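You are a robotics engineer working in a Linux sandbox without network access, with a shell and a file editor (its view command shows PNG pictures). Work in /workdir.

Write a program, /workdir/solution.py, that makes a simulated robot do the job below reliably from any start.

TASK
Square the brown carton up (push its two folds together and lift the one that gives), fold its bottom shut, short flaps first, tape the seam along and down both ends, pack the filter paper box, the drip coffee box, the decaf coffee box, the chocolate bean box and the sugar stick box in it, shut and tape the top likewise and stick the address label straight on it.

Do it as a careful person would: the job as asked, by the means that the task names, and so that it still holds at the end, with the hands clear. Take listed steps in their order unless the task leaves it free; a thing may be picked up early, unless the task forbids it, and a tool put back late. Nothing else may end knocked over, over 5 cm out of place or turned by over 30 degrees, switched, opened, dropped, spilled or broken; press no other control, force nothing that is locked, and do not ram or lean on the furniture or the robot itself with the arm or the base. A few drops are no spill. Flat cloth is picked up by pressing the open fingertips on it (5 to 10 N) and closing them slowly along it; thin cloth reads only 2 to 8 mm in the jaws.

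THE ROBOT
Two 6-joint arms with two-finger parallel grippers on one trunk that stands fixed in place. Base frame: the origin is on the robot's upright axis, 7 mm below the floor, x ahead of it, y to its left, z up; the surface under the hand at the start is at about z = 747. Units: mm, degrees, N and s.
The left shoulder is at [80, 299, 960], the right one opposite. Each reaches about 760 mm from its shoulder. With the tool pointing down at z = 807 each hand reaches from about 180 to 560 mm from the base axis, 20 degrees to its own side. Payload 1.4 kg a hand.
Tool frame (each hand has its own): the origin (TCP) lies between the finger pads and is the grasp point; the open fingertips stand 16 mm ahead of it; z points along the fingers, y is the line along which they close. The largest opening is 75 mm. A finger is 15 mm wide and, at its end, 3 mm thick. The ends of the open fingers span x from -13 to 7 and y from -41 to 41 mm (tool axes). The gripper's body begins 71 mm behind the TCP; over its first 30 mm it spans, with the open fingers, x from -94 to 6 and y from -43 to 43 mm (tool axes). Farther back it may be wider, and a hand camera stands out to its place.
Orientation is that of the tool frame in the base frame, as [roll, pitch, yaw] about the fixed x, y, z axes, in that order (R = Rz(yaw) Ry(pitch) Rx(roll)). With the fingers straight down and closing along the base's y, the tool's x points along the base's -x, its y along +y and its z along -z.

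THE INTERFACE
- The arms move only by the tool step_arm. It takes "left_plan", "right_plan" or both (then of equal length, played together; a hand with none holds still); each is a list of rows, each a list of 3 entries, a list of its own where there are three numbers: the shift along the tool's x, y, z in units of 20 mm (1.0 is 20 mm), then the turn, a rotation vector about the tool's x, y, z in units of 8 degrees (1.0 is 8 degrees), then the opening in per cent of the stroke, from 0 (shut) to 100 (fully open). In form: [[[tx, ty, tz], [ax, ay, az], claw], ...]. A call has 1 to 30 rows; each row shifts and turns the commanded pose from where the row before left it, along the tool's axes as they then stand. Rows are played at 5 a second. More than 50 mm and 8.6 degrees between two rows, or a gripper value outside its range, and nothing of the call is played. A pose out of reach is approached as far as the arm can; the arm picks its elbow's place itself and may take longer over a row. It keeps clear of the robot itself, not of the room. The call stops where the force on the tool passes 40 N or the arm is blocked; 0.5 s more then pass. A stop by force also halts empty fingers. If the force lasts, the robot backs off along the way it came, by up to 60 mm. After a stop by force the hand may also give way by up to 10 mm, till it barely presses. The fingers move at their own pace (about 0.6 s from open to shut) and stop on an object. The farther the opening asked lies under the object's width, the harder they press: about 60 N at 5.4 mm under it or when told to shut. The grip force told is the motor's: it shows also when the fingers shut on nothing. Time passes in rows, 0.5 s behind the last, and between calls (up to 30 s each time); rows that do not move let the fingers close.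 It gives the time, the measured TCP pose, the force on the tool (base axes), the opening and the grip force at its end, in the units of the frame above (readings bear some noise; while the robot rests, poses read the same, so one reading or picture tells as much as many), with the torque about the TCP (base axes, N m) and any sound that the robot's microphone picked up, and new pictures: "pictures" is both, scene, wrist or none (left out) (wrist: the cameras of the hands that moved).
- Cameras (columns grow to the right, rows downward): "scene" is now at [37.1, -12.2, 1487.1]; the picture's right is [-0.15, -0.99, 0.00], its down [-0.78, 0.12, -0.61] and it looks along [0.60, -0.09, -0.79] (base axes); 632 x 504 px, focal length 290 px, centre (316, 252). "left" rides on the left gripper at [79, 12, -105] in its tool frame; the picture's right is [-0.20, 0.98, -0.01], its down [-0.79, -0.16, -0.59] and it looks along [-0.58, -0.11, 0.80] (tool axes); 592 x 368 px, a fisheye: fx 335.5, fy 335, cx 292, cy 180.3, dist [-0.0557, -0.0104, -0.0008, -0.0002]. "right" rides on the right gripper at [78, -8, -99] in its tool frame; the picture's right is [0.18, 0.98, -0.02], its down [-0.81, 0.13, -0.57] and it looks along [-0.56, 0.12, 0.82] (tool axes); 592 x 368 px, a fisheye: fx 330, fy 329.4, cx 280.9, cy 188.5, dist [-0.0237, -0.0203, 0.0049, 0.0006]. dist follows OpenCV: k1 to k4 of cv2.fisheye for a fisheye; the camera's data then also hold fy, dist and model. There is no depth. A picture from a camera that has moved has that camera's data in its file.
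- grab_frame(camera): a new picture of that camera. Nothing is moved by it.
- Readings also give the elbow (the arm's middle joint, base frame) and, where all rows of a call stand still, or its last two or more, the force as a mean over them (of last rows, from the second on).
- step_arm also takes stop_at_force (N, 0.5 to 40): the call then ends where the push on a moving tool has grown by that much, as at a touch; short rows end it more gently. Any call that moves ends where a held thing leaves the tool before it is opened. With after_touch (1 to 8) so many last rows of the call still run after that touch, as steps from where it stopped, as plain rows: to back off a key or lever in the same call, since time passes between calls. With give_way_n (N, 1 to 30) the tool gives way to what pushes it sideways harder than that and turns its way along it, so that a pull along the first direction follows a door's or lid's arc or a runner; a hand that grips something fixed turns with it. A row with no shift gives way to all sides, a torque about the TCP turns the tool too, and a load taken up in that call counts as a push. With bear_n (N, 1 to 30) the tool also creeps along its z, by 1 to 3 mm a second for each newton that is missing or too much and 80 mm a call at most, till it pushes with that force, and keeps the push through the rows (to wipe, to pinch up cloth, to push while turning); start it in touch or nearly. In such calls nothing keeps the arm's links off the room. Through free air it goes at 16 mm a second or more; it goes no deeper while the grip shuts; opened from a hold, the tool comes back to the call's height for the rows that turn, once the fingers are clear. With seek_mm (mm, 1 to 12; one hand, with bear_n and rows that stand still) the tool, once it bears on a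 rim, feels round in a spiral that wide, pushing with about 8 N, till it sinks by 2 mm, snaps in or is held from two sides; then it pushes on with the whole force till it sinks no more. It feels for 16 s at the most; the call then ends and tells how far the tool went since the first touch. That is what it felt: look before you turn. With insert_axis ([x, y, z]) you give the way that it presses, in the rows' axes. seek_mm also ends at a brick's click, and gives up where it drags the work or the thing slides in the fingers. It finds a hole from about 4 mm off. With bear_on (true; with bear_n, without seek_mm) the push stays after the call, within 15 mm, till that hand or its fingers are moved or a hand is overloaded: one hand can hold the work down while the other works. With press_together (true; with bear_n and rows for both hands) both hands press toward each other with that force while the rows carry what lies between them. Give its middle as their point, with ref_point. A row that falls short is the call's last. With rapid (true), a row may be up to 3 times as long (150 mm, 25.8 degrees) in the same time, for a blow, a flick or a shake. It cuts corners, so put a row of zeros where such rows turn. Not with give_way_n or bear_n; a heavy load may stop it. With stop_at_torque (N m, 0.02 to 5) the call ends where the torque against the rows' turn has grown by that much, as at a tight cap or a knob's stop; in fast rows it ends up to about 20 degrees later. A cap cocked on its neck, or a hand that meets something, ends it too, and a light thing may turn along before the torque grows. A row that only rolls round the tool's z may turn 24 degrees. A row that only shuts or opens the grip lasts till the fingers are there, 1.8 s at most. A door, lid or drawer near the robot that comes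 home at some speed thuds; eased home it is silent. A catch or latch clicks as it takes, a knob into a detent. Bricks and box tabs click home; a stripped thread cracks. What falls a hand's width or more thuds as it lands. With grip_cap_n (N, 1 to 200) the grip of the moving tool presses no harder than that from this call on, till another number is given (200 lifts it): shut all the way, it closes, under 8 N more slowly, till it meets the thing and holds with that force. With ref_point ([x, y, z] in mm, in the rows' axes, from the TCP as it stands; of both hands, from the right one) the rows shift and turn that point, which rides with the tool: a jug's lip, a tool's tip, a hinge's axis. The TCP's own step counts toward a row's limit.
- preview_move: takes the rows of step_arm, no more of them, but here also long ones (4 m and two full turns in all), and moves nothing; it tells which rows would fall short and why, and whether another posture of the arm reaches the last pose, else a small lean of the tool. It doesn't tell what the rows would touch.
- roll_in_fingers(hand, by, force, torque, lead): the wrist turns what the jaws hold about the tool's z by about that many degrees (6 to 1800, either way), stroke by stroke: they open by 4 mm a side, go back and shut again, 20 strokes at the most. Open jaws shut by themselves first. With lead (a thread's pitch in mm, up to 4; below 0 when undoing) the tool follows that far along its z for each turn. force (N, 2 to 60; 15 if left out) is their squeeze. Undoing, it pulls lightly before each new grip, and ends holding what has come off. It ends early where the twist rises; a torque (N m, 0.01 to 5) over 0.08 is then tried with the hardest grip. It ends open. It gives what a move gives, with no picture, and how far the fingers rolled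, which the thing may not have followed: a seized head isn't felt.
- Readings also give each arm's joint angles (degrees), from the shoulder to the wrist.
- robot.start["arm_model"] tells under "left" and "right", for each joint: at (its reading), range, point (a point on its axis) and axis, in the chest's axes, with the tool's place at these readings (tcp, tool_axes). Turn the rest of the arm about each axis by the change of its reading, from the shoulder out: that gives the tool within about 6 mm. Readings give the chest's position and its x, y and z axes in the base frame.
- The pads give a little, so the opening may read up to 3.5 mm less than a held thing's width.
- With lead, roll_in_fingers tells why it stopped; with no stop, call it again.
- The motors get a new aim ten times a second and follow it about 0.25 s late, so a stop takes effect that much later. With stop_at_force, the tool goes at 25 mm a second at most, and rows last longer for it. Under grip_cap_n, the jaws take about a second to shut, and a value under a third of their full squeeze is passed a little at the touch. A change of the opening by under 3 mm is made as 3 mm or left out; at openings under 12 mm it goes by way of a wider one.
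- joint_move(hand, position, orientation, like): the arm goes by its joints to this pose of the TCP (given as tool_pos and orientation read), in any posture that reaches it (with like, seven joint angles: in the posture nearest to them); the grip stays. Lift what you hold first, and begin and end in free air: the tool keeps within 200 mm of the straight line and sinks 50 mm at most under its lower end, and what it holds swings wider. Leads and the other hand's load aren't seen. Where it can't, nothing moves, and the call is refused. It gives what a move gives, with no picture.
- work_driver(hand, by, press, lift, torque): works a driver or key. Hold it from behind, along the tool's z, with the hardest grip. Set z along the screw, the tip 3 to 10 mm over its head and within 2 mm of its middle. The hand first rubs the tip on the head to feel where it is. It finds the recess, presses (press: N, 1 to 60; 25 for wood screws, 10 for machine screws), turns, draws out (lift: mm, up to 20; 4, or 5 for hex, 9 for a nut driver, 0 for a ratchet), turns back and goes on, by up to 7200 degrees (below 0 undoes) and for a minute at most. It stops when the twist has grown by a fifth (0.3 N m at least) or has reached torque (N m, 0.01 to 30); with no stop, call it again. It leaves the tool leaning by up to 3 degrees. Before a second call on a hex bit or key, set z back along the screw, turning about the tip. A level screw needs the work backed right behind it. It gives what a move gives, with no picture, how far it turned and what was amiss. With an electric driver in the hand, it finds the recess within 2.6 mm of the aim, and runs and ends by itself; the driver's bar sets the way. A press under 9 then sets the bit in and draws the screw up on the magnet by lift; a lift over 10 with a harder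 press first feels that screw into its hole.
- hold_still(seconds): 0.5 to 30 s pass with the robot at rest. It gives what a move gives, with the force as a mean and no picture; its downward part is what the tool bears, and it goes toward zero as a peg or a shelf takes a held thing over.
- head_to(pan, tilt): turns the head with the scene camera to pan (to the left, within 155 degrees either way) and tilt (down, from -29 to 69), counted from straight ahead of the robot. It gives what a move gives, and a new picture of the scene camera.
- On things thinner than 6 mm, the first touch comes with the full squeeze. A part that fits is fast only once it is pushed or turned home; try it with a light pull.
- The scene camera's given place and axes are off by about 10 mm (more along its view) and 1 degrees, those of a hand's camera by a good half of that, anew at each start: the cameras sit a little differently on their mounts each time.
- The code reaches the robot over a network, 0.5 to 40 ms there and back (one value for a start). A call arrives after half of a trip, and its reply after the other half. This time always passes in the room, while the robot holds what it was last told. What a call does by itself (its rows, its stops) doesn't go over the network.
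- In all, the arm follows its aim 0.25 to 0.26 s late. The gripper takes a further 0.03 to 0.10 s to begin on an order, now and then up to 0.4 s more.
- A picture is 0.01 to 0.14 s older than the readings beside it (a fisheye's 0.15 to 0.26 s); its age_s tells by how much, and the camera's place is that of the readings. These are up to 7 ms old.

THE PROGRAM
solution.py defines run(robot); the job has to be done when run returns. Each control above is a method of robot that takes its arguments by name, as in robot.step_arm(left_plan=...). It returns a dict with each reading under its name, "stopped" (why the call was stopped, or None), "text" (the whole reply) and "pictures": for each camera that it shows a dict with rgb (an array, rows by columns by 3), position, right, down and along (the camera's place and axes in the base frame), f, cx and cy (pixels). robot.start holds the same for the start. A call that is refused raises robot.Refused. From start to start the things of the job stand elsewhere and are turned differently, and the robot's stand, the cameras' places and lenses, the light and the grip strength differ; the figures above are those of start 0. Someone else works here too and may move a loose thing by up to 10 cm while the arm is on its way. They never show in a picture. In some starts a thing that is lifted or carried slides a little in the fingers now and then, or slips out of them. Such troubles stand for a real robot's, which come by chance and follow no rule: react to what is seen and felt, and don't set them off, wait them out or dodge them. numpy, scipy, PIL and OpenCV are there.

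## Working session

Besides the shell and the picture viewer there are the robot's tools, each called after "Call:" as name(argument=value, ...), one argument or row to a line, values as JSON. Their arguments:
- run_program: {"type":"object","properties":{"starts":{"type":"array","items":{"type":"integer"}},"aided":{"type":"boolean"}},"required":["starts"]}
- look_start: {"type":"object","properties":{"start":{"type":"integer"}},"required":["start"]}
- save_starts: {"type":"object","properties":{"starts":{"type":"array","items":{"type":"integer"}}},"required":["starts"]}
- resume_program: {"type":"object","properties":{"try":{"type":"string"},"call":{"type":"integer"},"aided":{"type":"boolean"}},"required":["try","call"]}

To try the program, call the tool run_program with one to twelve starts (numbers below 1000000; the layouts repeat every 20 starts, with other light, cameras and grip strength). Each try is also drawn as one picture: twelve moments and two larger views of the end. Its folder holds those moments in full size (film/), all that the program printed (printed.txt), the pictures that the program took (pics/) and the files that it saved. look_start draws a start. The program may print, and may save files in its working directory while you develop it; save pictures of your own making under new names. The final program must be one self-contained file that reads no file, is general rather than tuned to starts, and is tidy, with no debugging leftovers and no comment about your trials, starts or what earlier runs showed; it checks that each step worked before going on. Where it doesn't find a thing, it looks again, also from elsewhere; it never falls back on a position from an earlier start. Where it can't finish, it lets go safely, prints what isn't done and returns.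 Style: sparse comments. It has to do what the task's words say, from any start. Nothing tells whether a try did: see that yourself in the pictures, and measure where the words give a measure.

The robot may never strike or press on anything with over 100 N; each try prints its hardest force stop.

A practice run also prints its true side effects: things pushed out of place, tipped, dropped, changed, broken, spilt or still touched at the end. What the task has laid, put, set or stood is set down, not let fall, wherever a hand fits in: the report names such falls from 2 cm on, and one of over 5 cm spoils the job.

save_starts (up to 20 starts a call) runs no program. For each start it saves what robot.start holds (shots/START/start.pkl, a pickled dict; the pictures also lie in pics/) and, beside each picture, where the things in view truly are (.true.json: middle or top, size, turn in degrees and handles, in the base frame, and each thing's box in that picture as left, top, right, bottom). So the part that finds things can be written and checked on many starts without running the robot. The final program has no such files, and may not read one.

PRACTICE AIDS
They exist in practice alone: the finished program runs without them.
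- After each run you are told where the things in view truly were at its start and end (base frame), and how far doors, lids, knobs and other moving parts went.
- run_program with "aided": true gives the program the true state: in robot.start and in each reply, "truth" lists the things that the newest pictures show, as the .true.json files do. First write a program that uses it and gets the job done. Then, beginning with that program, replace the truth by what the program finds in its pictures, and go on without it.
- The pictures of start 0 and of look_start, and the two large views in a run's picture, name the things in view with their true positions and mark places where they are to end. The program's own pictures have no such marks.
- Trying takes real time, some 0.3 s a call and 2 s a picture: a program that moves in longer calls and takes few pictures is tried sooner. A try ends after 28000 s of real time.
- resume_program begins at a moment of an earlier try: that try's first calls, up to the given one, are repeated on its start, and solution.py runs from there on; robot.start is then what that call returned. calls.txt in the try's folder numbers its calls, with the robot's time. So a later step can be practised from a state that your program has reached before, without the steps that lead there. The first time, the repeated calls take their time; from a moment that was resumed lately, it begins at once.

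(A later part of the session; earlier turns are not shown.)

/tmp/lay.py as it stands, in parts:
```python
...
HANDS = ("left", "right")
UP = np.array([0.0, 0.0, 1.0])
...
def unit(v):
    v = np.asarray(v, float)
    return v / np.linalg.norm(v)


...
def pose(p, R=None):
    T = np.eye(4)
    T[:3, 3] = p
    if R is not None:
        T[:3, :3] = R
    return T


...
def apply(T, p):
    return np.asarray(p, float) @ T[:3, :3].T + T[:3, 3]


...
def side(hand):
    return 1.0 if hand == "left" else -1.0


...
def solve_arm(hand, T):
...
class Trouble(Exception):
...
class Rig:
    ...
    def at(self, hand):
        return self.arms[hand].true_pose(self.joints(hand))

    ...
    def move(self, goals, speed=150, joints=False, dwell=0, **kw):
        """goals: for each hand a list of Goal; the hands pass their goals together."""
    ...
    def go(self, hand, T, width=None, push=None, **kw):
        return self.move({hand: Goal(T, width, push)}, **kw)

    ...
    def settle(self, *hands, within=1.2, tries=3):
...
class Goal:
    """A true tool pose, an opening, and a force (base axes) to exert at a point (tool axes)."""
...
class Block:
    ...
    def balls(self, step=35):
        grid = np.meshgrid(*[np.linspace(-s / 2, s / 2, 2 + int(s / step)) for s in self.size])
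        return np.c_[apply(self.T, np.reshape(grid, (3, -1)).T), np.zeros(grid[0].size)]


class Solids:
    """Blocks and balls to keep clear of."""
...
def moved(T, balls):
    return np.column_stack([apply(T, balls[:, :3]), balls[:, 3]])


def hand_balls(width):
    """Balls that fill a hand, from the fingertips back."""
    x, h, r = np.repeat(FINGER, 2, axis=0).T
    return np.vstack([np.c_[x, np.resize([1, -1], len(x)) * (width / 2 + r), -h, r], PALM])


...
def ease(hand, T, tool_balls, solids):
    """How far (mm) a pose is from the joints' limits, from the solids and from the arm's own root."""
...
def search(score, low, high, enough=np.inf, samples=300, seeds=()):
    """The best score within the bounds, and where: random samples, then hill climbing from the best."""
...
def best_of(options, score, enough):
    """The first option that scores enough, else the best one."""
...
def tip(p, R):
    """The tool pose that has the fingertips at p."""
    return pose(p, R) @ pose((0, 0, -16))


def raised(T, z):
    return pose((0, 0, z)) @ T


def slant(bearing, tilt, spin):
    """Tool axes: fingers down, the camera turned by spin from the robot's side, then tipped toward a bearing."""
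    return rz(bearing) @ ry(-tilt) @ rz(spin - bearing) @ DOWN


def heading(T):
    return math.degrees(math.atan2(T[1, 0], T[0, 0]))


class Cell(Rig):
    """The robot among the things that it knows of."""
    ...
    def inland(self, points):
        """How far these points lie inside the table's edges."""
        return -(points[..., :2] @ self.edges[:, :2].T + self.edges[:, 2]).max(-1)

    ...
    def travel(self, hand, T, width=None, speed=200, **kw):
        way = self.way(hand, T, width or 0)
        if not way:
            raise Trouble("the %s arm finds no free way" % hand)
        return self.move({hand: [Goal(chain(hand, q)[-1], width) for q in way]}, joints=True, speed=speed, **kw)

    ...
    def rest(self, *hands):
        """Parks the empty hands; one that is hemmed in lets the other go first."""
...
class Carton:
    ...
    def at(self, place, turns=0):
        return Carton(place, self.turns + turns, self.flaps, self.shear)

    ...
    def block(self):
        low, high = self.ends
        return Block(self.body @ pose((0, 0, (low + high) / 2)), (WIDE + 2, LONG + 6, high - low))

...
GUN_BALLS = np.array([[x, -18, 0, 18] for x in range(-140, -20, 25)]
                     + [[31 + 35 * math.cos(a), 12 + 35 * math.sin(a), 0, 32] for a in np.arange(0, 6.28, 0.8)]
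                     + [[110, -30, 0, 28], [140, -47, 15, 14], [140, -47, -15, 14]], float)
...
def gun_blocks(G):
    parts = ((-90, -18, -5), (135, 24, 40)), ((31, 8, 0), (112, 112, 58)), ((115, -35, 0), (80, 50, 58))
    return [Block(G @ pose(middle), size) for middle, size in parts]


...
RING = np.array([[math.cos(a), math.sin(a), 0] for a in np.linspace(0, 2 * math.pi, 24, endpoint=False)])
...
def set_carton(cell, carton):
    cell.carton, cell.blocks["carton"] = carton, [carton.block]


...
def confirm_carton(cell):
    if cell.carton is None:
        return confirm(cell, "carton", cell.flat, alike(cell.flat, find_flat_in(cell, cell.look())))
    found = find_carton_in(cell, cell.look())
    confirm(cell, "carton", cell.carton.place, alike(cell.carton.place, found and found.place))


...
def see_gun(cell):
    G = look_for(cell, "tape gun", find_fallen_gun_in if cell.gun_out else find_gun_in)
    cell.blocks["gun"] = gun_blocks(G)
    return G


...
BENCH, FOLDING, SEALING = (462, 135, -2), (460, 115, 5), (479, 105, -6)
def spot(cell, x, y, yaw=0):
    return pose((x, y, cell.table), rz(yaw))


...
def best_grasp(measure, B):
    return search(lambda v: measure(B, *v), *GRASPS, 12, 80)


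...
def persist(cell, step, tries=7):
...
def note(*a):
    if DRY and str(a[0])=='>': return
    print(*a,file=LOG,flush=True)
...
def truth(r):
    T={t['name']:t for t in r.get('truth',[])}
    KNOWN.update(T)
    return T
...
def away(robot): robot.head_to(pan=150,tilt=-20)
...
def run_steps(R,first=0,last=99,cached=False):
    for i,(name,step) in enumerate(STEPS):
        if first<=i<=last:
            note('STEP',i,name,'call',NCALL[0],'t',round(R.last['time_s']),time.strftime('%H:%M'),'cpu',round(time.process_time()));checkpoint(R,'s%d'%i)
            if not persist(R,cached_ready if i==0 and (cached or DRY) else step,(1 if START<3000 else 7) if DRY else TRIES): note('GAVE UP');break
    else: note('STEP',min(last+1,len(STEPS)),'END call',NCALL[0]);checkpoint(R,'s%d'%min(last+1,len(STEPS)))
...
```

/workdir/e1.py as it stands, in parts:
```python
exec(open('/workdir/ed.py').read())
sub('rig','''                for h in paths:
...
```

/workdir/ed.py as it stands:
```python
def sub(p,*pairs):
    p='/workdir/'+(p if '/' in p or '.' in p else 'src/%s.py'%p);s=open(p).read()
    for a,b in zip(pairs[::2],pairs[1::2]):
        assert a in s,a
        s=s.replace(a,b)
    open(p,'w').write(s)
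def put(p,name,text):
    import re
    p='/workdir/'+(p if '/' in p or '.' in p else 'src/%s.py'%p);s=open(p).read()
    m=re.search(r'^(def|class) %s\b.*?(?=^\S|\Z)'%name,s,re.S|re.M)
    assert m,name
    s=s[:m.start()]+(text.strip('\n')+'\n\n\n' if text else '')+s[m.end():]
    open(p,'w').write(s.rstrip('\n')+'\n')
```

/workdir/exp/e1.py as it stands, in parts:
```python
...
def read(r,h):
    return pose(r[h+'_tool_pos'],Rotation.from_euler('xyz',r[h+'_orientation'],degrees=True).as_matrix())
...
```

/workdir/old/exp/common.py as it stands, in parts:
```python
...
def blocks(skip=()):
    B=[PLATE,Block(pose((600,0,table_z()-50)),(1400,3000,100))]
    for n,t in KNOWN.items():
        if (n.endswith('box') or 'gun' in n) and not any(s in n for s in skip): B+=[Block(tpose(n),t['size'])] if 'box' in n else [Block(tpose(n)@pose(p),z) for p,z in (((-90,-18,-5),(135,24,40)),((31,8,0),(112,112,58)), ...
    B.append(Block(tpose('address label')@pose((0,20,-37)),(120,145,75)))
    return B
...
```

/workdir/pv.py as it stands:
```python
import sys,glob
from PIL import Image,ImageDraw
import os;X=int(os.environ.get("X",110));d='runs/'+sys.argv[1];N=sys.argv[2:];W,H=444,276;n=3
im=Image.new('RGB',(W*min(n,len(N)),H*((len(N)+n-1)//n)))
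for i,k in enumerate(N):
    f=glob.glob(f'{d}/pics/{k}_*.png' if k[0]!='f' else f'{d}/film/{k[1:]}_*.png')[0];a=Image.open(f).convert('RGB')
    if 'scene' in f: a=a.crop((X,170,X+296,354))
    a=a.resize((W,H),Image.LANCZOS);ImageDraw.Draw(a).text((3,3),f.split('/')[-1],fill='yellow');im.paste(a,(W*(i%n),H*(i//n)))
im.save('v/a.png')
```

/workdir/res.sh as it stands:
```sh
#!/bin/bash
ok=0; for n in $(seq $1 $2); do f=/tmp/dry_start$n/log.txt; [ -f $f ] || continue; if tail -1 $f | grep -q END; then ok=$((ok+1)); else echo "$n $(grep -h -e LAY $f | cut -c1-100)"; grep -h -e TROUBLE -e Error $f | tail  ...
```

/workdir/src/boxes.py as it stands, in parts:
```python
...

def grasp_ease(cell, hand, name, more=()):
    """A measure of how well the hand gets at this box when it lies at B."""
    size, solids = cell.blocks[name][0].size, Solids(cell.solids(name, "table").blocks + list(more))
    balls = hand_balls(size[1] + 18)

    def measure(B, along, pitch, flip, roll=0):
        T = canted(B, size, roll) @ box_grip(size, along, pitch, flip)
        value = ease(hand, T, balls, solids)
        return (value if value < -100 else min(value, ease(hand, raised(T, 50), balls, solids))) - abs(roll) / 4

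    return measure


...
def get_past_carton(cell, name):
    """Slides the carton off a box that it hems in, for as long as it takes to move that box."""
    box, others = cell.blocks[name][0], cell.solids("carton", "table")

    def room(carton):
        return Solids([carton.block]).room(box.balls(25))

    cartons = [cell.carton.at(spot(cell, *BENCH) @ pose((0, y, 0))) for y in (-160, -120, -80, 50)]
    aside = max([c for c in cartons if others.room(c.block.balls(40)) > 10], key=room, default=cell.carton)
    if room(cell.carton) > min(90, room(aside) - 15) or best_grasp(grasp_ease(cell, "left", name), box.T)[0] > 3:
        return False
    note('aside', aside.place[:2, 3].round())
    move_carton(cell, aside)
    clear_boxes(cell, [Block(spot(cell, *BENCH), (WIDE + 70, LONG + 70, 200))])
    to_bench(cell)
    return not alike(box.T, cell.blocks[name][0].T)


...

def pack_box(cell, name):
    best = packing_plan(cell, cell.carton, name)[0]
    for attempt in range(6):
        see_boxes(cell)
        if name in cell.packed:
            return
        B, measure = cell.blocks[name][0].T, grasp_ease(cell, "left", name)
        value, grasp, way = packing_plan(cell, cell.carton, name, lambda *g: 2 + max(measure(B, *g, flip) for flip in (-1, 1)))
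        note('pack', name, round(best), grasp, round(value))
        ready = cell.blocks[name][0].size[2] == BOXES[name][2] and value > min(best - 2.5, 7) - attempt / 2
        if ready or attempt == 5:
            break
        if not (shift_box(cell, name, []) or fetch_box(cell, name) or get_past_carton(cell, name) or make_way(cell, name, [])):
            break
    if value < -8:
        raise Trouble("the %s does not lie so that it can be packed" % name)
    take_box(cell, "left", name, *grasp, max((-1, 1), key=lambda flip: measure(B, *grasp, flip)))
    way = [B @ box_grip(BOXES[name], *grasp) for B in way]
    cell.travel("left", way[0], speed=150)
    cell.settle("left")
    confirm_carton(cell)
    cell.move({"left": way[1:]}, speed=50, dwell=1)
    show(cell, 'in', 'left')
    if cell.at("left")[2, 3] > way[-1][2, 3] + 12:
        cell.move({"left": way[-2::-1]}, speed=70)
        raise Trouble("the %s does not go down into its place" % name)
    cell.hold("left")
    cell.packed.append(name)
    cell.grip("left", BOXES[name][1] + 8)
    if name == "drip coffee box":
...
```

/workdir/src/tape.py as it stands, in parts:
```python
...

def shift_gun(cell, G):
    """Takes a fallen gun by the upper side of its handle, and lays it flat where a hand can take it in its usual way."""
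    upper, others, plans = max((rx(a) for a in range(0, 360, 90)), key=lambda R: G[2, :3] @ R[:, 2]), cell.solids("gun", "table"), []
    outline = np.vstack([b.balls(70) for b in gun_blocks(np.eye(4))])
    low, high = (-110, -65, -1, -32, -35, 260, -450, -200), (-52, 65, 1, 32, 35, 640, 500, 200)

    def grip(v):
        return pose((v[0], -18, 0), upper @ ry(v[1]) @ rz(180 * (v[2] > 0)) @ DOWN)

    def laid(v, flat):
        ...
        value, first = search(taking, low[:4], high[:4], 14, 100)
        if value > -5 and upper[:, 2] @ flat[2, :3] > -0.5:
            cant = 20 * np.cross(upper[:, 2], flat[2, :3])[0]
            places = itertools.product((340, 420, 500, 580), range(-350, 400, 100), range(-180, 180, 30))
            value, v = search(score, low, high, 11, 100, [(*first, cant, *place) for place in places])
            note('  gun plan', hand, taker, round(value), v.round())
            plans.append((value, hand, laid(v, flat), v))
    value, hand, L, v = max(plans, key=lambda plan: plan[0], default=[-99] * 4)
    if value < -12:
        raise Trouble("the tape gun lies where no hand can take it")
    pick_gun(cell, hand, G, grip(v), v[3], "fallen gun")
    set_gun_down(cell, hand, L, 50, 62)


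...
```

View /workdir/v/a.png

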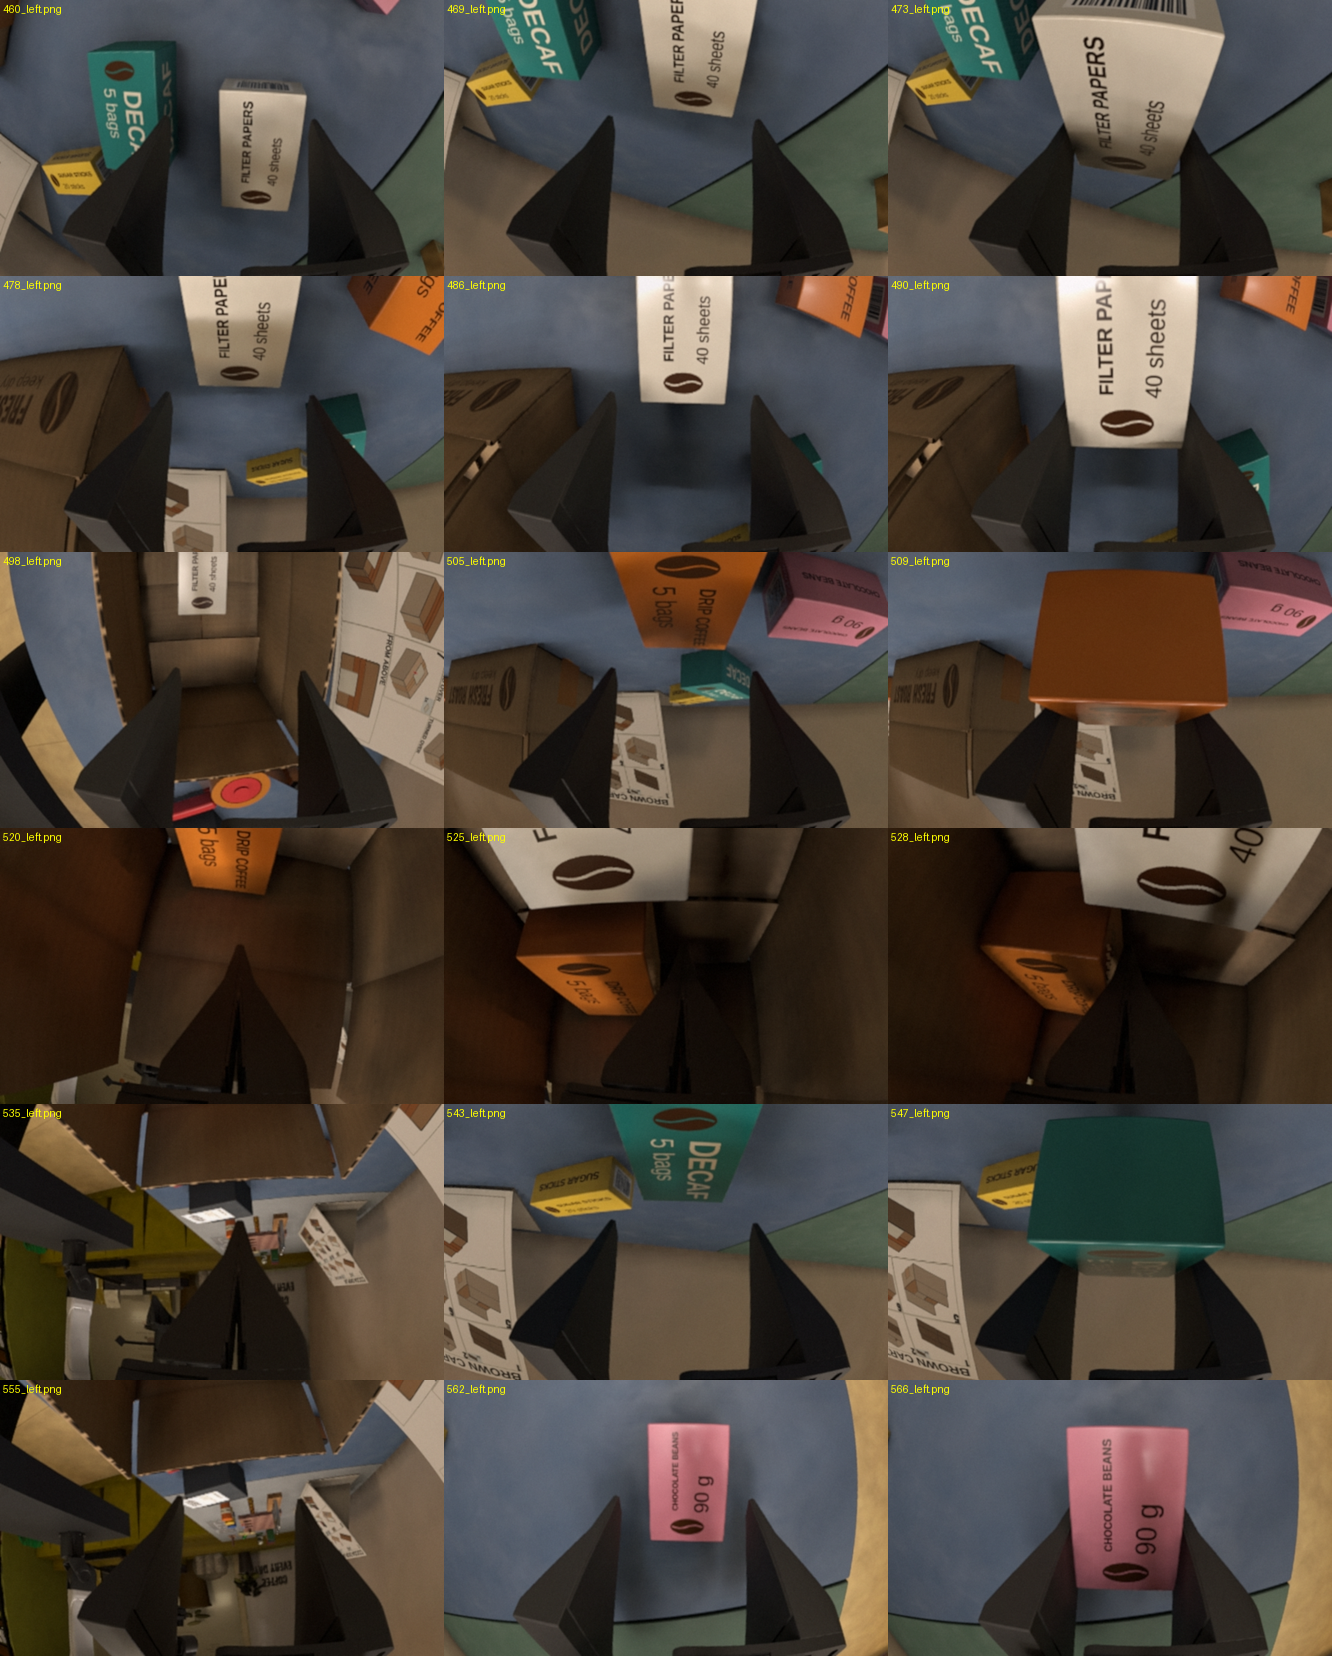

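```bash
cd /workdir && sed -n 140,200p exp/common.py; cat exp/x845.py; cat mk.sh; grep -n "def see_gun" -A32 src/see.py; ls runs/101_start853/pics | tail -8; X=330 python3 pv.py 101_start853 $(ls runs/101_start853/pics | grep png | tail -3 | cut -c1-3)
```

```text
        P0=R.carton.place;c=_see_carton(R,*a);D=inv(P0)@c.place;s=''
        if 'brown carton' in KNOWN:
            t=KNOWN['brown carton'];yaw=wrap(t['yaw']+90,180)
            p=np.array(t['centre'])-rz(yaw)@ry(90*c.turns+90)@vec(77,3,0);s='err %s %d tilt %g'%((c.place[:2,3]-p[:2]).round(),round(heading(c.place)-yaw),t['tilt'])
        note('carton@%d'%NCALL[0],c.turns,c.place[:2,3].round(),round(heading(c.place)),'off',D[:2,3].round(),round(heading(D)),'shear',round(c.shear),c.flaps[c.turns//2].round(),s)
        return c
def run_steps(R,first=0,last=99,cached=False):
    for i,(name,step) in enumerate(STEPS):
        if first<=i<=last:
            note('STEP',i,name,'call',NCALL[0],'t',round(R.last['time_s']),time.strftime('%H:%M'),'cpu',round(time.process_time()));checkpoint(R,'s%d'%i)
            if not persist(R,cached_ready if i==0 and (cached or DRY) else step,(1 if START<3000 else 7) if DRY else TRIES): note('GAVE UP');break
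    else: note('STEP',min(last+1,len(STEPS)),'END call',NCALL[0]);checkpoint(R,'s%d'%min(last+1,len(STEPS)))
TRIES=5
def vnote(*a):
    if 'KEEP' in os.environ: note(*a)
def run(robot):
    R,_=resumed(robot,'/workdir/runs/099_start845/ck_s2.pkl');F='filter paper box'
    for late in (0,1):
        R.packed=[];R.carton=None;R.blocks['carton']=[flat_block(R.flat)]
        R.blocks[F]=[lying(R,(620,248,43),BOXES[F][[0,2,1]])]
        for n,p in zip(list(BOXES)[1:],((501,358,-90),(415,450,-45),(371,367,-20),(606,374,131))): R.blocks[n]=[lying(R,p,BOXES[n])]
        if not late: clear_boxes(R,working_zone(R))
        set_carton(R,Carton(spot(R,*BENCH),3));pack_boxes(R);note('OK',late)
#!/bin/bash
cd /workdir; cat $(for f in $(cat src/ORDER); do echo src/$f.py; done) exp/common.py exp/$1.py > solution.py; python3 lint.py solution.py; python3 dry.py $2 | tail -3; date +%H:%M
477:def see_gun(cell):
478-    G = look_for(cell, "tape gun", find_fallen_gun_in if cell.gun_out else find_gun_in)
479-    cell.blocks["gun"] = gun_blocks(G)
480-    return G
481-
482-
483-def see_held_gun(cell, hand):
484-    """The gun's pose in this hand, seen edge on by the head and face on by the other hand."""
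485-    expected, pivot = cell.at(hand) @ inv(cell.gun_grip), pose(cell.gun_grip[:3, 3])
486-
487-    def posed(v):
488-        return expected @ pivot @ nudge(v) @ inv(pivot)
489-
490-    def layers(view):
491-        return gun_layers(view, weighed(False, hidden(cell, view) & coloured(view, "grey")), posed)
492-
493-    v, quality, _ = match(layers(cell.look(other(hand))) + layers(cell.look()), np.zeros(6), (20, 8, 5, 2, 2, 15))
494-    note('  held', v.round(1), round(quality, 2))
495-    if quality < 0.4:
496-        raise Trouble("the tape gun is not seen in the %s hand" % hand)
497-    return posed(v)
498-
499-
500-def see_label(cell):
501-    cell.label = look_for(cell, "address label", find_label_in)
502-    cell.blocks["feeder"] = feeder_blocks(cell.label)
503-    return cell.label
504-
505-
506-def see_boxes(cell):
507-    missing = [n for n in BOXES if n not in cell.packed][::-1]
508-    cell.rest()
509-    for view in glances(cell):
772_scene.json
772_scene.png
773_scene.json
773_scene.png
774_scene.json
774_scene.png
775_scene.json
775_scene.png
```

View /workdir/v/a.png

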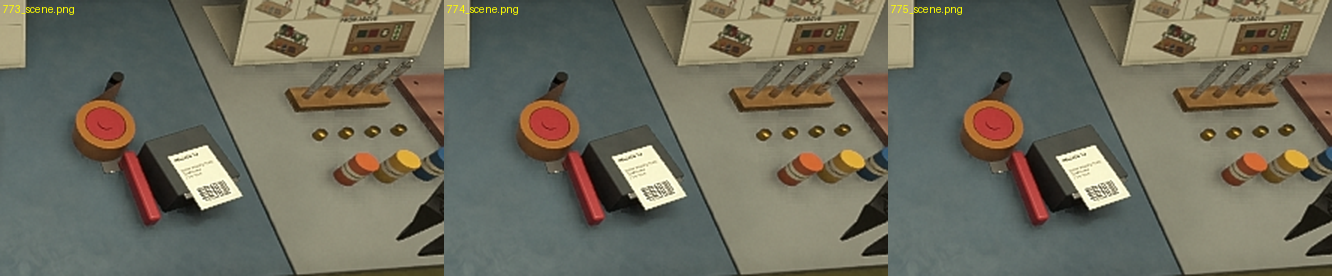

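```bash
cd /workdir && ls -d runs/0{85,86,87,88,89,9?}_start* runs/101_* 2>/dev/null | wc -l; for d in runs/0{85,86,87,88,89,9?}_start* runs/101_*; do [ -f $d/printed.txt ] && sed -E 's/[0-9.]+//g; s/\[.*\]//' $d/printed.txt | cut -c1-100 | sort -u; done | sort | uniq -c | sort -rn; grep -n "def drag_flat" -A32 src/fold.py; ./res.sh 3200 3329 | tail -30
```

```text
88
     30 The carton is packed, taped and labelled
     29 Trouble: stopped in row  (left hand): the held thing left the tool; the commanded pose is now the me
      9 Trouble: stopped in row  (right hand): the held thing left the tool; the commanded pose is now the m
      6 Trouble: the decaf coffee box is not where it was
      6 Trouble: the chocolate bean box is not where it was
      5 Trouble: the tape gun's roller has lost its way on the carton
      5 Trouble: the sugar stick box is not where it was
      5 Trouble: the filter paper box is not where it was
      4 Trouble: the carton is not where it was
      4 Trouble: stopped in row  (left hand): the force on the tool passed its limit at  N (the readings are
      3 Trouble: the drip coffee box is not where it was
      3 Trouble: an arm fell short of its goal
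      2 Trouble: the tape gun lies where no hand can take it
      2 Trouble: the tape gun is nowhere to be seen
      2 Trouble: the tape gun is not where it was
      2 Trouble: the tape does not take on the carton
      2 Trouble: the filter paper box does not lie so that it can be packed
      1 time_s: 
      1 stops so far: , the hardest at  N
      1 stopped in row  (left hand): the held thing left the tool; the comman
      1 right_wrist_torque: 
      1 right_tool_pos: 
      1 right_orientation: 
      1 right_opening: 
      1 right_joint angles: 
      1 right_force: 
      1 right_finger_force: 
      1 right_elbow: 
      1 left_wrist_torque: 
      1 left_tool_pos: 
      1 left_orientation: 
      1 left_opening: 
      1 left_joint angles: 
      1 left_force: 
      1 left_finger_force: 
      1 left_elbow: 
      1 left joints allow a turn about the tool's z of: 
      1 heard: thud
      1 head pan, tilt: 
      1 chest position: 
      1 chest axes: 
      1 Trouble: the sugar stick box does not go down into its place
      1 Trouble: the left hand missed the tape gun's handle
      1 Trouble: the left hand missed the decaf coffee box
      1 Trouble: the left hand missed the chocolate bean box
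      1 Trouble: the left hand cannot reach 
      1 Trouble: the left arm finds no free way
      1 Trouble: the chocolate bean box does not go down into its place
      1 Trouble: the carton does not come to stand the right way up
      1 Not done: tape the top, stick the label on
      1 Not done: pack the boxes, fold the top, tape the top, stick the label on
      1 Not done: make room, square the carton, turn its bottom up, fold the bottom, tape the bottom, turn i
      1 Not done: look the table over, make room, square the carton, turn its bottom up, fold the bottom, ta
      1   return _methods_mean(a, axis=axis, dtype=dtype,
      1   ret = retdtypetype(ret / rcount)
53:def drag_flat(cell, goal, force=8):
54-    start = cell.flat
55-    touches = {h: dragging_touch(cell, h, (start, goal)) for h in HANDS}
56-
57-    def stage(share, z=0, press=0, pull=0):
58-        return {h: Goal(raised(blend(start, goal, share) @ H, z), 40, pull * unit((goal @ H - start @ H)[:3, 3]) - press * UP)
59-                for h, H in touches.items()}
60-
61-    for h in HANDS:
62-        cell.travel(h, stage(0, 30)[h].T, 40)
63-    confirm_carton(cell)
64-    together(cell, [stage(0), stage(0, 0, force)] + [stage(s, 0, force, 0.3 * force) for s in (0, 0.25, 0.5, 0.75, 1)], speed=45, dwell=2)
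65-    show(cell, 'dragged')
66-    together(cell, [stage(1, 0, force), stage(1), stage(1, 30)], speed=60)
67-    cell.flat, cell.blocks["carton"] = goal, [flat_block(goal)]
68-
69-
70-def square_up(cell):
71-    flat = cell.flat
72-    value, v = squaring_plan(cell, flat)
73-    note('square', round(value), v.round())
74-    if value < -3:
75-        raise Trouble("the hands cannot get at the carton's folds")
76-    start = squaring_stage(flat, v, 0, off=13)
77-    for h in HANDS:
78-        cell.travel(h, raised(start[h].T, 50), 0)
79-    confirm_carton(cell)
80-    cell.settle(*HANDS)
81-    cell.move({h: [g.T, Goal(g.T, push=-3 * UP)] for h, g in start.items()}, speed=60, dwell=2)
82-    floor = {h: cell.at(h)[2, 3] - start[h].T[2, 3] + (h == "right") for h in HANDS}
83-
84-    def stage(*a, **kw):
85-        goals = squaring_stage(flat, v, *a, **kw)
3223 LAY 735 555 228 10 | 540 -118 -13 | 525 -300 -3 | 851 -29 0 | 730 69
TROUBLE the filter paper box does not lie so that it can be packed pack_boxes:2834 pack_box:2569
GAVE UP
3243 LAY 738 438 154 6 | 542 -190 12 | 415 -365 -21 | 818 125 -13 | 683 35
TROUBLE slipped pack_boxes:2834 pack_box:2570 take_box:2320 bstate:3035
shift sugar stick box left 0 12 [-16.  3
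3244 LAY 752 527 80 4 | 524 -300 -7 | 357 -511 16 | 850 -73 -15 | 531 57
shift drip coffee box left 0 12 [-19.  1
ok 42
```

```bash
cd /workdir && pkill -f lay.sh; pkill xargs; pkill -f dry.py; cp -r src old/src_101; cut -c1-170 /tmp/dry_start3223/log.txt | head -70; cat exp/lay.py lay.sh
```

```text
STEP 0 look the table over call 0 t 0 01:57 cpu 0
table 751
LAY 735 555 228 10 | 540 -118 -13 | 525 -300 -3 | 851 -29 0 | 730 69
STEP 1 make room call 2 t 4 01:57 cpu 0
shift decaf coffee box left 0 12 [23. 46. -0. -0.] [474. 461. -17.]
left [('choco', np.True_), ('sugar', np.False_)]
  close filte 0
fetch chocolate bean box -206 -152 [  0.   60.   16.3  51.3 116.8] [720. 182.] 59
  close choco 0
  close drip  0
fetch chocolate bean box -143 -34 [   3.2   60.   -13.    53.3 -114. ] [677. 217.] 40
shift chocolate bean box left 1 12 [-13.  44.  -0. -11.] [434. 553.  -7.]
fetch sugar stick box -144 -103 [   3.2   30.    -9.9   56.9 -118.1] [732. 407.] 36
  scatter sugar [669. 377.] 47 [85. 40. 30.]
TROUBLE moved make_room:2808 clear_boxes:2487 <genexpr>:2487 fetch_box:2452
  close filte 0
left []
STEP 2 square the carton call 54 t 136 01:58 cpu 40
left []
square 14 [-141.    0.   10.   -1.  -34.   19.   43.    0.]
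STEP 3 turn its bottom up call 73 t 190 01:58 cpu 44
  fist left 15 [12.  9. 87.]
  fist right 18 [  20.   10. -110.]
STEP 4 fold the bottom call 86 t 221 01:58 cpu 47
flap 90.0 22 [21. 12.  0.]
flap -90.0 25 [16. 12.  0.]
flap 90.0 22 [14. 12. -0.]
flap -90.0 25 [16. 12.  0.]
flap 180 18 [82. 60.]
flap 0 25 [-9. 15. 53. -0.]
STEP 5 tape the bottom call 125 t 332 01:58 cpu 53
  fist left 18 [20.  9. 61.]
  fist right 19 [ 20.   5. -64.]
  gun [ 541. -119.  764.] -14 [0. 0. 1.] right 15 0
  gun hover [0. 0. 0.]
steady 41 85-2 [  5.5 -15.8 -39.   39.3  32.3   6.4]
50
STEP 6 turn it top up call 205 t 516 01:58 cpu 56
  fist left 18 [20.  9. 92.]
  fist right 18 [  20.    8. -159.]
  fist left 18 [ 20.   9. 120.]
  fist right 13 [  20.   13. -134.]
left []
STEP 7 pack the boxes call 227 t 571 01:58 cpu 60
pack filter paper box 6 [-39.  48.] -109
shift filter paper box left 0 12 [-23.  48.  -1.  12.] [406. 326.  95.]
  scatter filte [713. 475.] -44 [100.  55.  28.]
TROUBLE moved pack_boxes:2834 pack_box:2566 shift_box:2393 take_box:2308
pack filter paper box 6 [-39.  48.] -137
fetch filter paper box -154 -155 [  3.    7.9  -4.9  28.  117.9] [718. 470.] -42
TROUBLE the filter paper box does not lie so that it can be packed pack_boxes:2834 pack_box:2569
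pack filter paper box 6 [-39.  48.] -137
fetch filter paper box -154 -155 [  3.    7.9  -4.9  28.  117.9] [718. 470.] -42
TROUBLE the filter paper box does not lie so that it can be packed pack_boxes:2834 pack_box:2569
pack filter paper box 6 [-39.  48.] -137
fetch filter paper box -154 -155 [  3.    7.9  -4.9  28.  117.9] [718. 470.] -42
TROUBLE the filter paper box does not lie so that it can be packed pack_boxes:2834 pack_box:2569
pack filter paper box 6 [-39.  48.] -137
fetch filter paper box -154 -155 [  3.    7.9  -4.9  28.  117.9] [718. 470.] -42
TROUBLE the filter paper box does not lie so that it can be packed pack_boxes:2834 pack_box:2569
  close choco 0
pack filter paper box 6 [-39.  48.] -137
fetch filter paper box -154 -155 [  3.    7.9  -4.9  28.  117.9] [718. 470.] -42
TROUBLE the filter paper box does not lie so that it can be packed pack_boxes:2834 pack_box:2569
pack filter paper box 6 [-39.  48.] -137
fetch filter paper box -154 -155 [  3.    7.9  -4.9  28.  117.9] [718. 470.] -42
TROUBLE the filter paper box does not lie so that it can be packed pack_boxes:2834 pack_box:2569
GAVE UP
_ready=cached_ready
def cached_ready(R):
    _ready(R);U=DICE.uniform;R.table=U(727,756);R.blocks={'trunk':TRUNK,'table':[Block(pose((600,0,R.table-50)),(1400,3000,100))]}
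    left,x0=U(495,735),U(-85,85);S=pose((430,0,R.table),rz(U(-7,7)))@pose((x0-430,left,0))
    at=lambda x,y,z,a:S@pose((x,y,z),rz(U(-a,a)))
    R.edges=ConvexHull(np.maximum(apply(S,np.array([(x,y,0) for x in (235,900) for y in (0,-1150)]))[:,:2],(185,-2000))).equations
    def fits(n,g,gap_=8):
        if R.solids('table','trunk').room(np.vstack([b.balls(15) for b in g]))>gap_: R.blocks[n]=g;return True
    while 1:
        R.blocks={k:R.blocks[k] for k in('trunk','table')}
        R.flat=at(430+U(-75,75),-510+U(-20,70),0,26);R.gun_home=at(470+U(-55,55),-845+U(-25,25),29,25);R.label=at(415+U(-85,85),-1020+U(-35,35),75,25)
        if fits('sheet',[sheet_block(at(712+U(-60,60),-600+U(-120,120),0,12))]) and fits('carton',[flat_block(R.flat)]) and fits('gun',gun_blocks(R.gun_home)) and fits('feeder',feeder_blocks(R.label),15): break
    for n in BOXES:
        while 1:
            b=Block(at(U(270,650),U(-620,-90),BOXES[n][2]/2,90),BOXES[n])
            if np.linalg.norm(b.T[:2,3]-(80,299))<680 and R.inland(b.balls()).min()>5 and fits(n,[b],15): break
    note('LAY',round(R.table),*['%d %d %d |'%(*T[:2,3],heading(T)) for T in (R.flat,R.gun_home,R.label,R.blocks['sheet'][0].T)],round(left),round(x0))
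def run(robot):
    R=Cell(robot)
    try: run_steps(R)
    except Exception: note('CRASH',traceback.format_exc()[-900:])
#!/bin/bash
cd /workdir; cat $(for f in $(cat src/ORDER); do echo src/$f.py; done) exp/common.py exp/lay.py > /tmp/lay.py
echo $@ | tr ' ' '\n' | OMP_NUM_THREADS=1 OPENBLAS_NUM_THREADS=1 SOL=/tmp/lay.py xargs -P2 -I{} sh -c 'python3 dry.py {} > /tmp/dryout{}.txt 2>&1'
```

```bash
cd /workdir && cat > /tmp/e.py <<'E'
exec(open('/workdir/ed.py').read())
sub('boxes','''    cell.travel("left", way[0], speed=150)
    cell.settle("left")
    confirm_carton(cell)
''','''    carry_over(cell, way[0])
    confirm_carton(cell)
''','''def pack_box(cell, name):
''','''def carry_over(cell, T):
    """Brings the held box over the carton, high enough to clear the flaps even if it has tipped in the fingers."""
    lift = best_of((45, 30, 15, 0), lambda z: solve_arm("left", raised(T, z))[1], 2)
    cell.blocks["carton"].append(Block(raised(cell.carton.block.T, lift), cell.carton.block.size))
    cell.travel("left", raised(T, lift), speed=150)
    cell.go("left", T, speed=60)
    cell.settle("left")
    set_carton(cell, cell.carton)


def pack_box(cell, name):
''','''    if room(cell.carton) > min(90, room(aside) - 15) or best_grasp(grasp_ease(cell, "left", name), box.T)[0] > 3:
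        return False
''','''    if room(cell.carton) > min(90, room(aside) - 15) or not access(cell.carton) < 3 < access(aside) + 6:
        return False
''','''    cartons = [cell.carton.at(spot(cell, *BENCH) @ pose((0, y, 0)))''','''    def access(carton):
        return best_grasp(grasp_ease(cell, "left", name, [carton.block], "carton"), box.T)[0]

    cartons = [cell.carton.at(spot(cell, *BENCH) @ pose((0, y, 0)))''',
'''def grasp_ease(cell, hand, name, more=()):''','''def grasp_ease(cell, hand, name, more=(), *skip):''',
'''Solids(cell.solids(name, "table").blocks + list(more))''','''Solids(cell.solids(name, "table", *skip).blocks + list(more))''')
sub('tape','''    if value < -12:
        raise Trouble("the tape gun lies where no hand can take it")
''','''    if value < -12:
        return slide_gun(cell, G)
''','''def shift_gun(cell, G):
''','''def slide_gun(cell, G, force=10):
    """Slides a hemmed-in gun toward free room, with the fingertips pressed on its upper side."""
    outline, fist, solids, others = moved(G, GUN_BALLS), hand_balls(0), cell.solids("gun"), cell.solids("gun", "table")
    point, hand = apply(G, (24, 4, 0)) + 28 * UP, HANDS[int(G[1, 3] < 0)]

    def room(way):
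        return min(others.room(moved(pose(way), outline)), cell.inland(point + way) - 40)

    def score(v):
        return min(ease(hand, tip(point + d + z * UP, slant(*v)), fist, solids) for d in (0, way) for z in (0, 40)) - v[1] / 3

    way = max(45 * RING, key=room)
    value, v = search(score, (-90, 0, -120), (90, 40, 120), 25, 60, [(0, 0, 0)])
    note('  slide gun', round(room(0 * way)), round(room(way)), way.round(), round(value), v.round())
    if abs(G[2, 2]) < 0.9 or value < -12 or room(0 * way) > min(50, room(way) - 10):
        raise Trouble("the tape gun lies where no hand can take it")
    first, last = (tip(point + d, slant(*v)) for d in (0, way))
    cell.travel(hand, raised(first, 40), 0)
    strokes = [Goal(T, push=pull * unit(way) - force * UP) for T, pull in ((first, 0), (first, 4), (last, 4), (last, 0))]
    cell.move({hand: [first, *strokes, last, raised(last, 40)]}, speed=40)
    cell.blocks["gun"] = gun_blocks(pose(way) @ G)


def shift_gun(cell, G):
''')
E
python3 /tmp/e.py; ./mk.sh x845 0; grep -E "aside|OK|TROUBLE|^pack|shift|fetch" /tmp/dry_start0/log.txt | cut -c1-130
```

```text
OK 1
OK 1
dry ok
02:15
fetch filter paper box -11 -9 [   0.    44.5  -23.5   19.4 -110.9] [587. 220.] 37
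shift chocolate bean box left 1 7 [-21.  19.  -0.  11.] [527. 453.  -7.]
shift filter paper box left 0 4 [-13.  39.  -0. -10.] [363. 351.  -4.]
pack filter paper box 6 [39.  -8.3] 6
pack drip coffee box 9 [10.  37.5] 8
pack decaf coffee box 8 [12.5 39.3] 8
pack chocolate bean box 9 [-23.9  -6.2] -15
shift chocolate bean box left 0 12 [-24.  44.  -0.  -6.] [361. 440. -97.]
pack chocolate bean box 9 [  9.8 -16.6] 9
pack sugar stick box 11 [11.3 40.3] 11
OK 0
pack filter paper box 6 [-3.3 25.4] -40
fetch filter paper box -11 -11 [  3.9  10.7  13.   13.6 121.9] [614. 254.] 48
aside [456. -25.]
shift filter paper box left 2 12 [ -4.  37.  -1. -12.] [657. 250. -18.]
pack filter paper box 6 [39.  35.8] -60
fetch filter paper box -20 -17 [  0.8  33.9   7.2  29.1 119.2] [625. 259.] -13
pack filter paper box 6 [39.  27.8] -53
fetch filter paper box -12 -12 [  1.9   5.  -36.3   5.  115.1] [624. 255.] -11
shift chocolate bean box left 1 7 [-21.  19.  -0.  11.] [527. 453.  -7.]
pack filter paper box 6 [39.  27.8] -53
shift filter paper box left 0 11 [-6. 21. -0. -1.] [364. 325.  65.]
pack filter paper box 6 [39.  -8.3] 6
pack drip coffee box 9 [10.  37.5] 8
pack decaf coffee box 8 [12.5 39.3] 8
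pack chocolate bean box 9 [-23.9  -6.2] -15
shift chocolate bean box left 0 12 [-24.  44.  -0.  -6.] [361. 440. -97.]
pack chocolate bean box 9 [  9.8 -16.6] 9
pack sugar stick box 11 [11.3 40.3] 11
OK 1
```

```bash
cd /workdir && cat > exp/xgun.py <<'E'
def hem(R):
    G=see_gun(R);f=Solids(R.blocks['feeder']);B=np.vstack([b.balls(20) for b in gun_blocks(G)])
    d=unit((R.blocks['feeder'][0].T[:3,3]-apply(G,(-75,-18,0)))*(1,1,0));n=next(n for n in range(0,300,2) if f.room(moved(pose(n*d),B))<5);way=n*d;note('hem',way.round())
    p=apply(G,(24,4,0))+28*UP;first,last=(tip(p+w,slant(0,10,0)) for w in (0,way))
    R.travel('right',raised(first,40),0)
    R.move({'right':[first,*[Goal(T,push=pull*d-10*UP) for T,pull in ((first,0),(first,4),(last,4),(last,0))],last,raised(last,40)]},speed=40)
    R.blocks['gun']=gun_blocks(pose(way)@G);R.rest()
def run(robot):
    global find_gun_in
    R=Cell(robot);truth(robot.start)
    try:
        run_steps(R,0,0);note('home',R.gun_home[:3,3].round(),round(heading(R.gun_home)))
        hem(R);hem(R)
        note(persist(R,take_gun,2));G=see_gun(R);note('end',G[:3,3].round(),round(heading(G)))
    except Exception: note('CRASH',traceback.format_exc()[-900:])
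    away(robot)
E
./mk.sh xgun 13; cut -c1-150 /tmp/dry_start13/log.txt
```

```text
end [ 468. -187.  760.] 15
end [ 468. -187.  760.] 15
dry ok
02:16
STEP 0 look the table over call 0 t 0 02:16 cpu 1
STEP 1 END call 2
home [ 468. -187.  760.] 15
hem [  4. -62.   0.]
hem [ 0. -0.  0.]
  gun [ 472. -249.  760.] 15 [0. 0. 1.] right -14 -10
  slide gun -2 37 [12. 43.  0.] 55 [80.  5. 88.]
  gun [ 484. -206.  760.] 15 [0. 0. 1.] right 10 0
  gun hover [0. 0. 0.]
True
end [ 468. -187.  760.] 15
```

Call:
run_program(
  starts=[813,802],
)

```text
start 813: the program ran to its end; ended at 83 s after 56 calls; force stops 0; side effects: none; picture: runs/102_start813/film.png
truly, at the start (base frame, mm): brown carton middle [428.0, 175.0, 736.0], turned -72.0 degrees; filter paper box middle [425.0, 499.0, 748.0], turned -152.0 degrees; brown carton inside top [385.0, 161.0, 813.0], turned -72.0 degrees; drip coffee box middle [292.0, 434.0, 754.0], turned -10.0 degrees; decaf coffee box middle [433.0, 380.0, 754.0], turned 36.0 degrees; chocolate bean box middle [568.0, 323.0, 751.0], turned 143.0 degrees; sugar stick box middle [235.0, 265.0, 749.0], turned 68.0 degrees; address label middle [380.0, -372.0, 809.0], turned -72.0 degrees; brown carton back bottom flap middle [390.0, 5.0, 745.0], turned to 0.0 degrees (shut 90.0, open 0.0); brown carton front bottom flap middle [343.0, 148.0, 736.0], turned to 0.0 degrees (shut 90.0, open 0.0); brown carton left bottom flap middle [336.0, 182.0, 743.0], turned to 0.0 degrees (shut 90.0, open 0.0); brown carton left wall middle [417.0, 208.0, 743.0], turned to 2.0 degrees (shut 90.0, open 0.0); brown carton back wall middle [474.0, 33.0, 745.0], turned to 178.0 degrees (shut 90.0, open 0.0); brown carton left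 top flap middle [498.0, 235.0, 743.0], turned to 0.0 degrees (shut 90.0, open 0.0); brown carton front top flap middle [512.0, 203.0, 736.0], turned to 0.0 degrees (shut 90.0, open 0.0); red tape gun middle [466.0, -186.0, 763.0], turned 15.0 degrees
truly, at the end (base frame, mm): brown carton middle [428.0, 175.0, 736.0], turned -72.0 degrees; filter paper box middle [425.0, 499.0, 748.0], turned -152.0 degrees; brown carton inside top [385.0, 161.0, 813.0], turned -72.0 degrees; drip coffee box middle [292.0, 434.0, 754.0], turned -10.0 degrees; decaf coffee box middle [433.0, 380.0, 754.0], turned 36.0 degrees; chocolate bean box middle [568.0, 323.0, 751.0], turned 143.0 degrees; address label middle [380.0, -372.0, 809.0], turned -72.0 degrees; label feeder middle [412.0, -362.0, 772.0], turned -72.0 degrees; roast sample tin middle [416.0, -670.0, 765.0], turned -86.0 degrees; brown carton left bottom flap middle [336.0, 182.0, 743.0], turned to 0.0 degrees (shut 90.0, open 0.0); roast sample tin middle [421.0, -745.0, 765.0], turned -86.0 degrees; brown carton left wall middle [417.0, 208.0, 743.0], turned to 2.0 degrees (shut 90.0, open 0.0); riser knob middle [506.0, -660.0, 743.0], turned -86.0 degrees; brown carton front bottom flap middle [343.0, 148.0, 736.0], turned to 0.0 degrees (shut 90.0, open 0.0); brown carton left top flap middle [498.0, 235.0, 743.0], turned to 0.0 degrees (shut 90.0, open 0.0)
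truly, parts that move: brown carton back bottom flap turns from 90 (shut) to 0 (open) degrees: 0 at the start, 0 to 0 on the way, 0 at the end; brown carton front bottom flap turns from 90 (shut) to 0 (open) degrees: 0 at the start, 0 to 0 on the way, 0 at the end; brown carton left bottom flap turns from 90 (shut) to 0 (open) degrees: 0 at the start, 0 to 0 on the way, 0 at the end; brown carton left wall turns from 90 (shut) to 0 (open) degrees: 2 at the start, 2 to 2 on the way, 2 at the end; brown carton back wall turns from 90 (shut) to 0 (open) degrees: 178 at the start, 178 to 178 on the way, 178 at the end; brown carton left top flap turns from 90 (shut) to 0 (open) degrees: 0 at the start, 0 to 0 on the way, 0 at the end; brown carton front top flap turns from 90 (shut) to 0 (open) degrees: 0 at the start, 0 to 0 on the way, 0 at the end; brown carton back top flap turns from 90 (shut) to 0 (open) degrees: 0 at the start, 0 to 0 on the way, 0 at the end

start 802: the program ran to its end; ended at 84 s after 56 calls; force stops 0; side effects: none; picture: runs/102_start802/film.png
truly, at the start (base frame, mm): brown carton middle [474.0, 69.0, 744.0], turned -86.0 degrees; filter paper box middle [576.0, 374.0, 756.0], turned -96.0 degrees; brown carton inside top [429.0, 66.0, 821.0], turned -86.0 degrees; drip coffee box middle [398.0, 393.0, 762.0], turned 10.0 degrees; decaf coffee box middle [638.0, 207.0, 762.0], turned 67.0 degrees; chocolate bean box middle [309.0, 209.0, 759.0], turned 112.0 degrees; sugar stick box middle [455.0, 257.0, 757.0], turned 112.0 degrees; address label middle [472.0, -417.0, 817.0], turned -86.0 degrees; brown carton back bottom flap middle [394.0, -86.0, 753.0], turned to 0.0 degrees (shut 90.0, open 0.0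); brown carton front bottom flap middle [385.0, 63.0, 744.0], turned to 0.0 degrees (shut 90.0, open 0.0); brown carton left bottom flap middle [387.0, 98.0, 751.0], turned to 0.0 degrees (shut 90.0, open 0.0); brown carton back wall middle [483.0, -81.0, 753.0], turned to 178.0 degrees (shut 90.0, open 0.0); brown carton left wall middle [471.0, 104.0, 751.0], turned to 2.0 degrees (shut 90.0, open 0.0); brown carton left top flap middle [556.0, 109.0, 751.0], turned to 0.0 degrees (shut 90.0, open 0.0); brown carton back top flap middle [571.0, -76.0, 753.0], turned to 0.0 degrees (shut 90.0, open 0.0); brown carton front top flap middle [562.0, 74.0, 744.0], turned to 0.0 degrees (shut 90.0, open 0.0)
truly, at the end (base frame, mm): brown carton middle [474.0, 69.0, 744.0], turned -86.0 degrees; filter paper box middle [576.0, 374.0, 756.0], turned -96.0 degrees; brown carton inside top [429.0, 66.0, 821.0], turned -86.0 degrees; drip coffee box middle [398.0, 393.0, 762.0], turned 10.0 degrees; decaf coffee box middle [638.0, 207.0, 762.0], turned 67.0 degrees; chocolate bean box middle [309.0, 209.0, 759.0], turned 112.0 degrees; sugar stick box middle [455.0, 257.0, 757.0], turned 112.0 degrees; address label middle [472.0, -417.0, 817.0], turned -86.0 degrees; label feeder middle [504.0, -415.0, 780.0], turned -86.0 degrees; roast sample tin middle [489.0, -756.0, 773.0], turned -86.0 degrees
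truly, parts that move: brown carton back bottom flap turns from 90 (shut) to 0 (open) degrees: 0 at the start, 0 to 0 on the way, 0 at the end; brown carton front bottom flap turns from 90 (shut) to 0 (open) degrees: 0 at the start, 0 to 0 on the way, 0 at the end; brown carton left bottom flap turns from 90 (shut) to 0 (open) degrees: 0 at the start, 0 to 0 on the way, 0 at the end; brown carton back wall turns from 90 (shut) to 0 (open) degrees: 178 at the start, 178 to 178 on the way, 178 at the end; brown carton left wall turns from 90 (shut) to 0 (open) degrees: 2 at the start, 2 to 2 on the way, 2 at the end; brown carton left top flap turns from 90 (shut) to 0 (open) degrees: 0 at the start, 0 to 0 on the way, 0 at the end; brown carton back top flap turns from 90 (shut) to 0 (open) degrees: 0 at the start, 0 to 0 on the way, 0 at the end; brown carton front top flap turns from 90 (shut) to 0 (open) degrees: 0 at the start, 0 to 0 on the way, 0 at the end
```

```bash
cd /workdir && for s in 813 802; do tail -12 runs/102_start$s/log.txt | cut -c1-200; done
```

```text
STEP 0 look the table over call 0 t 0 02:16 cpu 0
calibration [  4.5   2.6   8.9  -0.5  -0.5   0.9  -0.9  -3.6   2.9  -0.2   0.4  -0.3  -0.1  -0.1   0.2   1.3  -0.1  -0.7   7.8  -1.4  -0.4   0.    0.1   7.   -4.4 -10.3  -0.4  -0.2  -0.2   0.2   0.4  
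   0.6  -1.7  -7.    0.1   1.6  -0.1   0. ] miss 0.2624468489584051 tips [ 0.  -1.  -0.9 -0.6 -0.   0.4 -0.3  0.3  0.1] 490
sheet [679.7 112.    3.6] 1.0
STEP 1 END call 55
CRASH Traceback (most recent call last):
  File "solution.py", line 3114, in run
    run_steps(R,0,0);note('home',R.gun_home[:3,3].round(),round(heading(R.gun_home)))
                                 ~~~~~~~~~~^^^^^^
TypeError: 'NoneType' object is not subscriptable

STEP 0 look the table over call 0 t 0 02:16 cpu 0
calibration [ 4.3 -1.9  8.3 -0.4  0.1  0.1  6.1  1.6  4.1  0.3  0.5 -0.4 -0.6  0.5  0.1  1.9 -2.3  0.7 10.3  4.2 -0.3  0.1 -0.4  1.9  2.4  4.2 -0.2  0.  -0.5 -0.5 -0.   0.1  1.9 -1.6  0.7  9.4 -0.9 -0
  0.1] miss 0.2813833157199169 tips [ 0.  -0.6 -0.4 -0.2  0.2 -0.1 -0.  -0.2 -0.2] 518
sheet [750.9  10.3   3.2] 1.0
STEP 1 END call 55
CRASH Traceback (most recent call last):
  File "solution.py", line 3114, in run
    run_steps(R,0,0);note('home',R.gun_home[:3,3].round(),round(heading(R.gun_home)))
                                 ~~~~~~~~~~^^^^^^
TypeError: 'NoneType' object is not subscriptable
```

```bash
cd /workdir && sed -i "s/run_steps(R,0,0);note/run_steps(R,0,0);find_things(R);note/" exp/xgun.py && ./mk.sh xgun 13
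```

```text
end [ 468. -187.  760.] 15
end [ 468. -187.  760.] 15
dry ok
02:18
```

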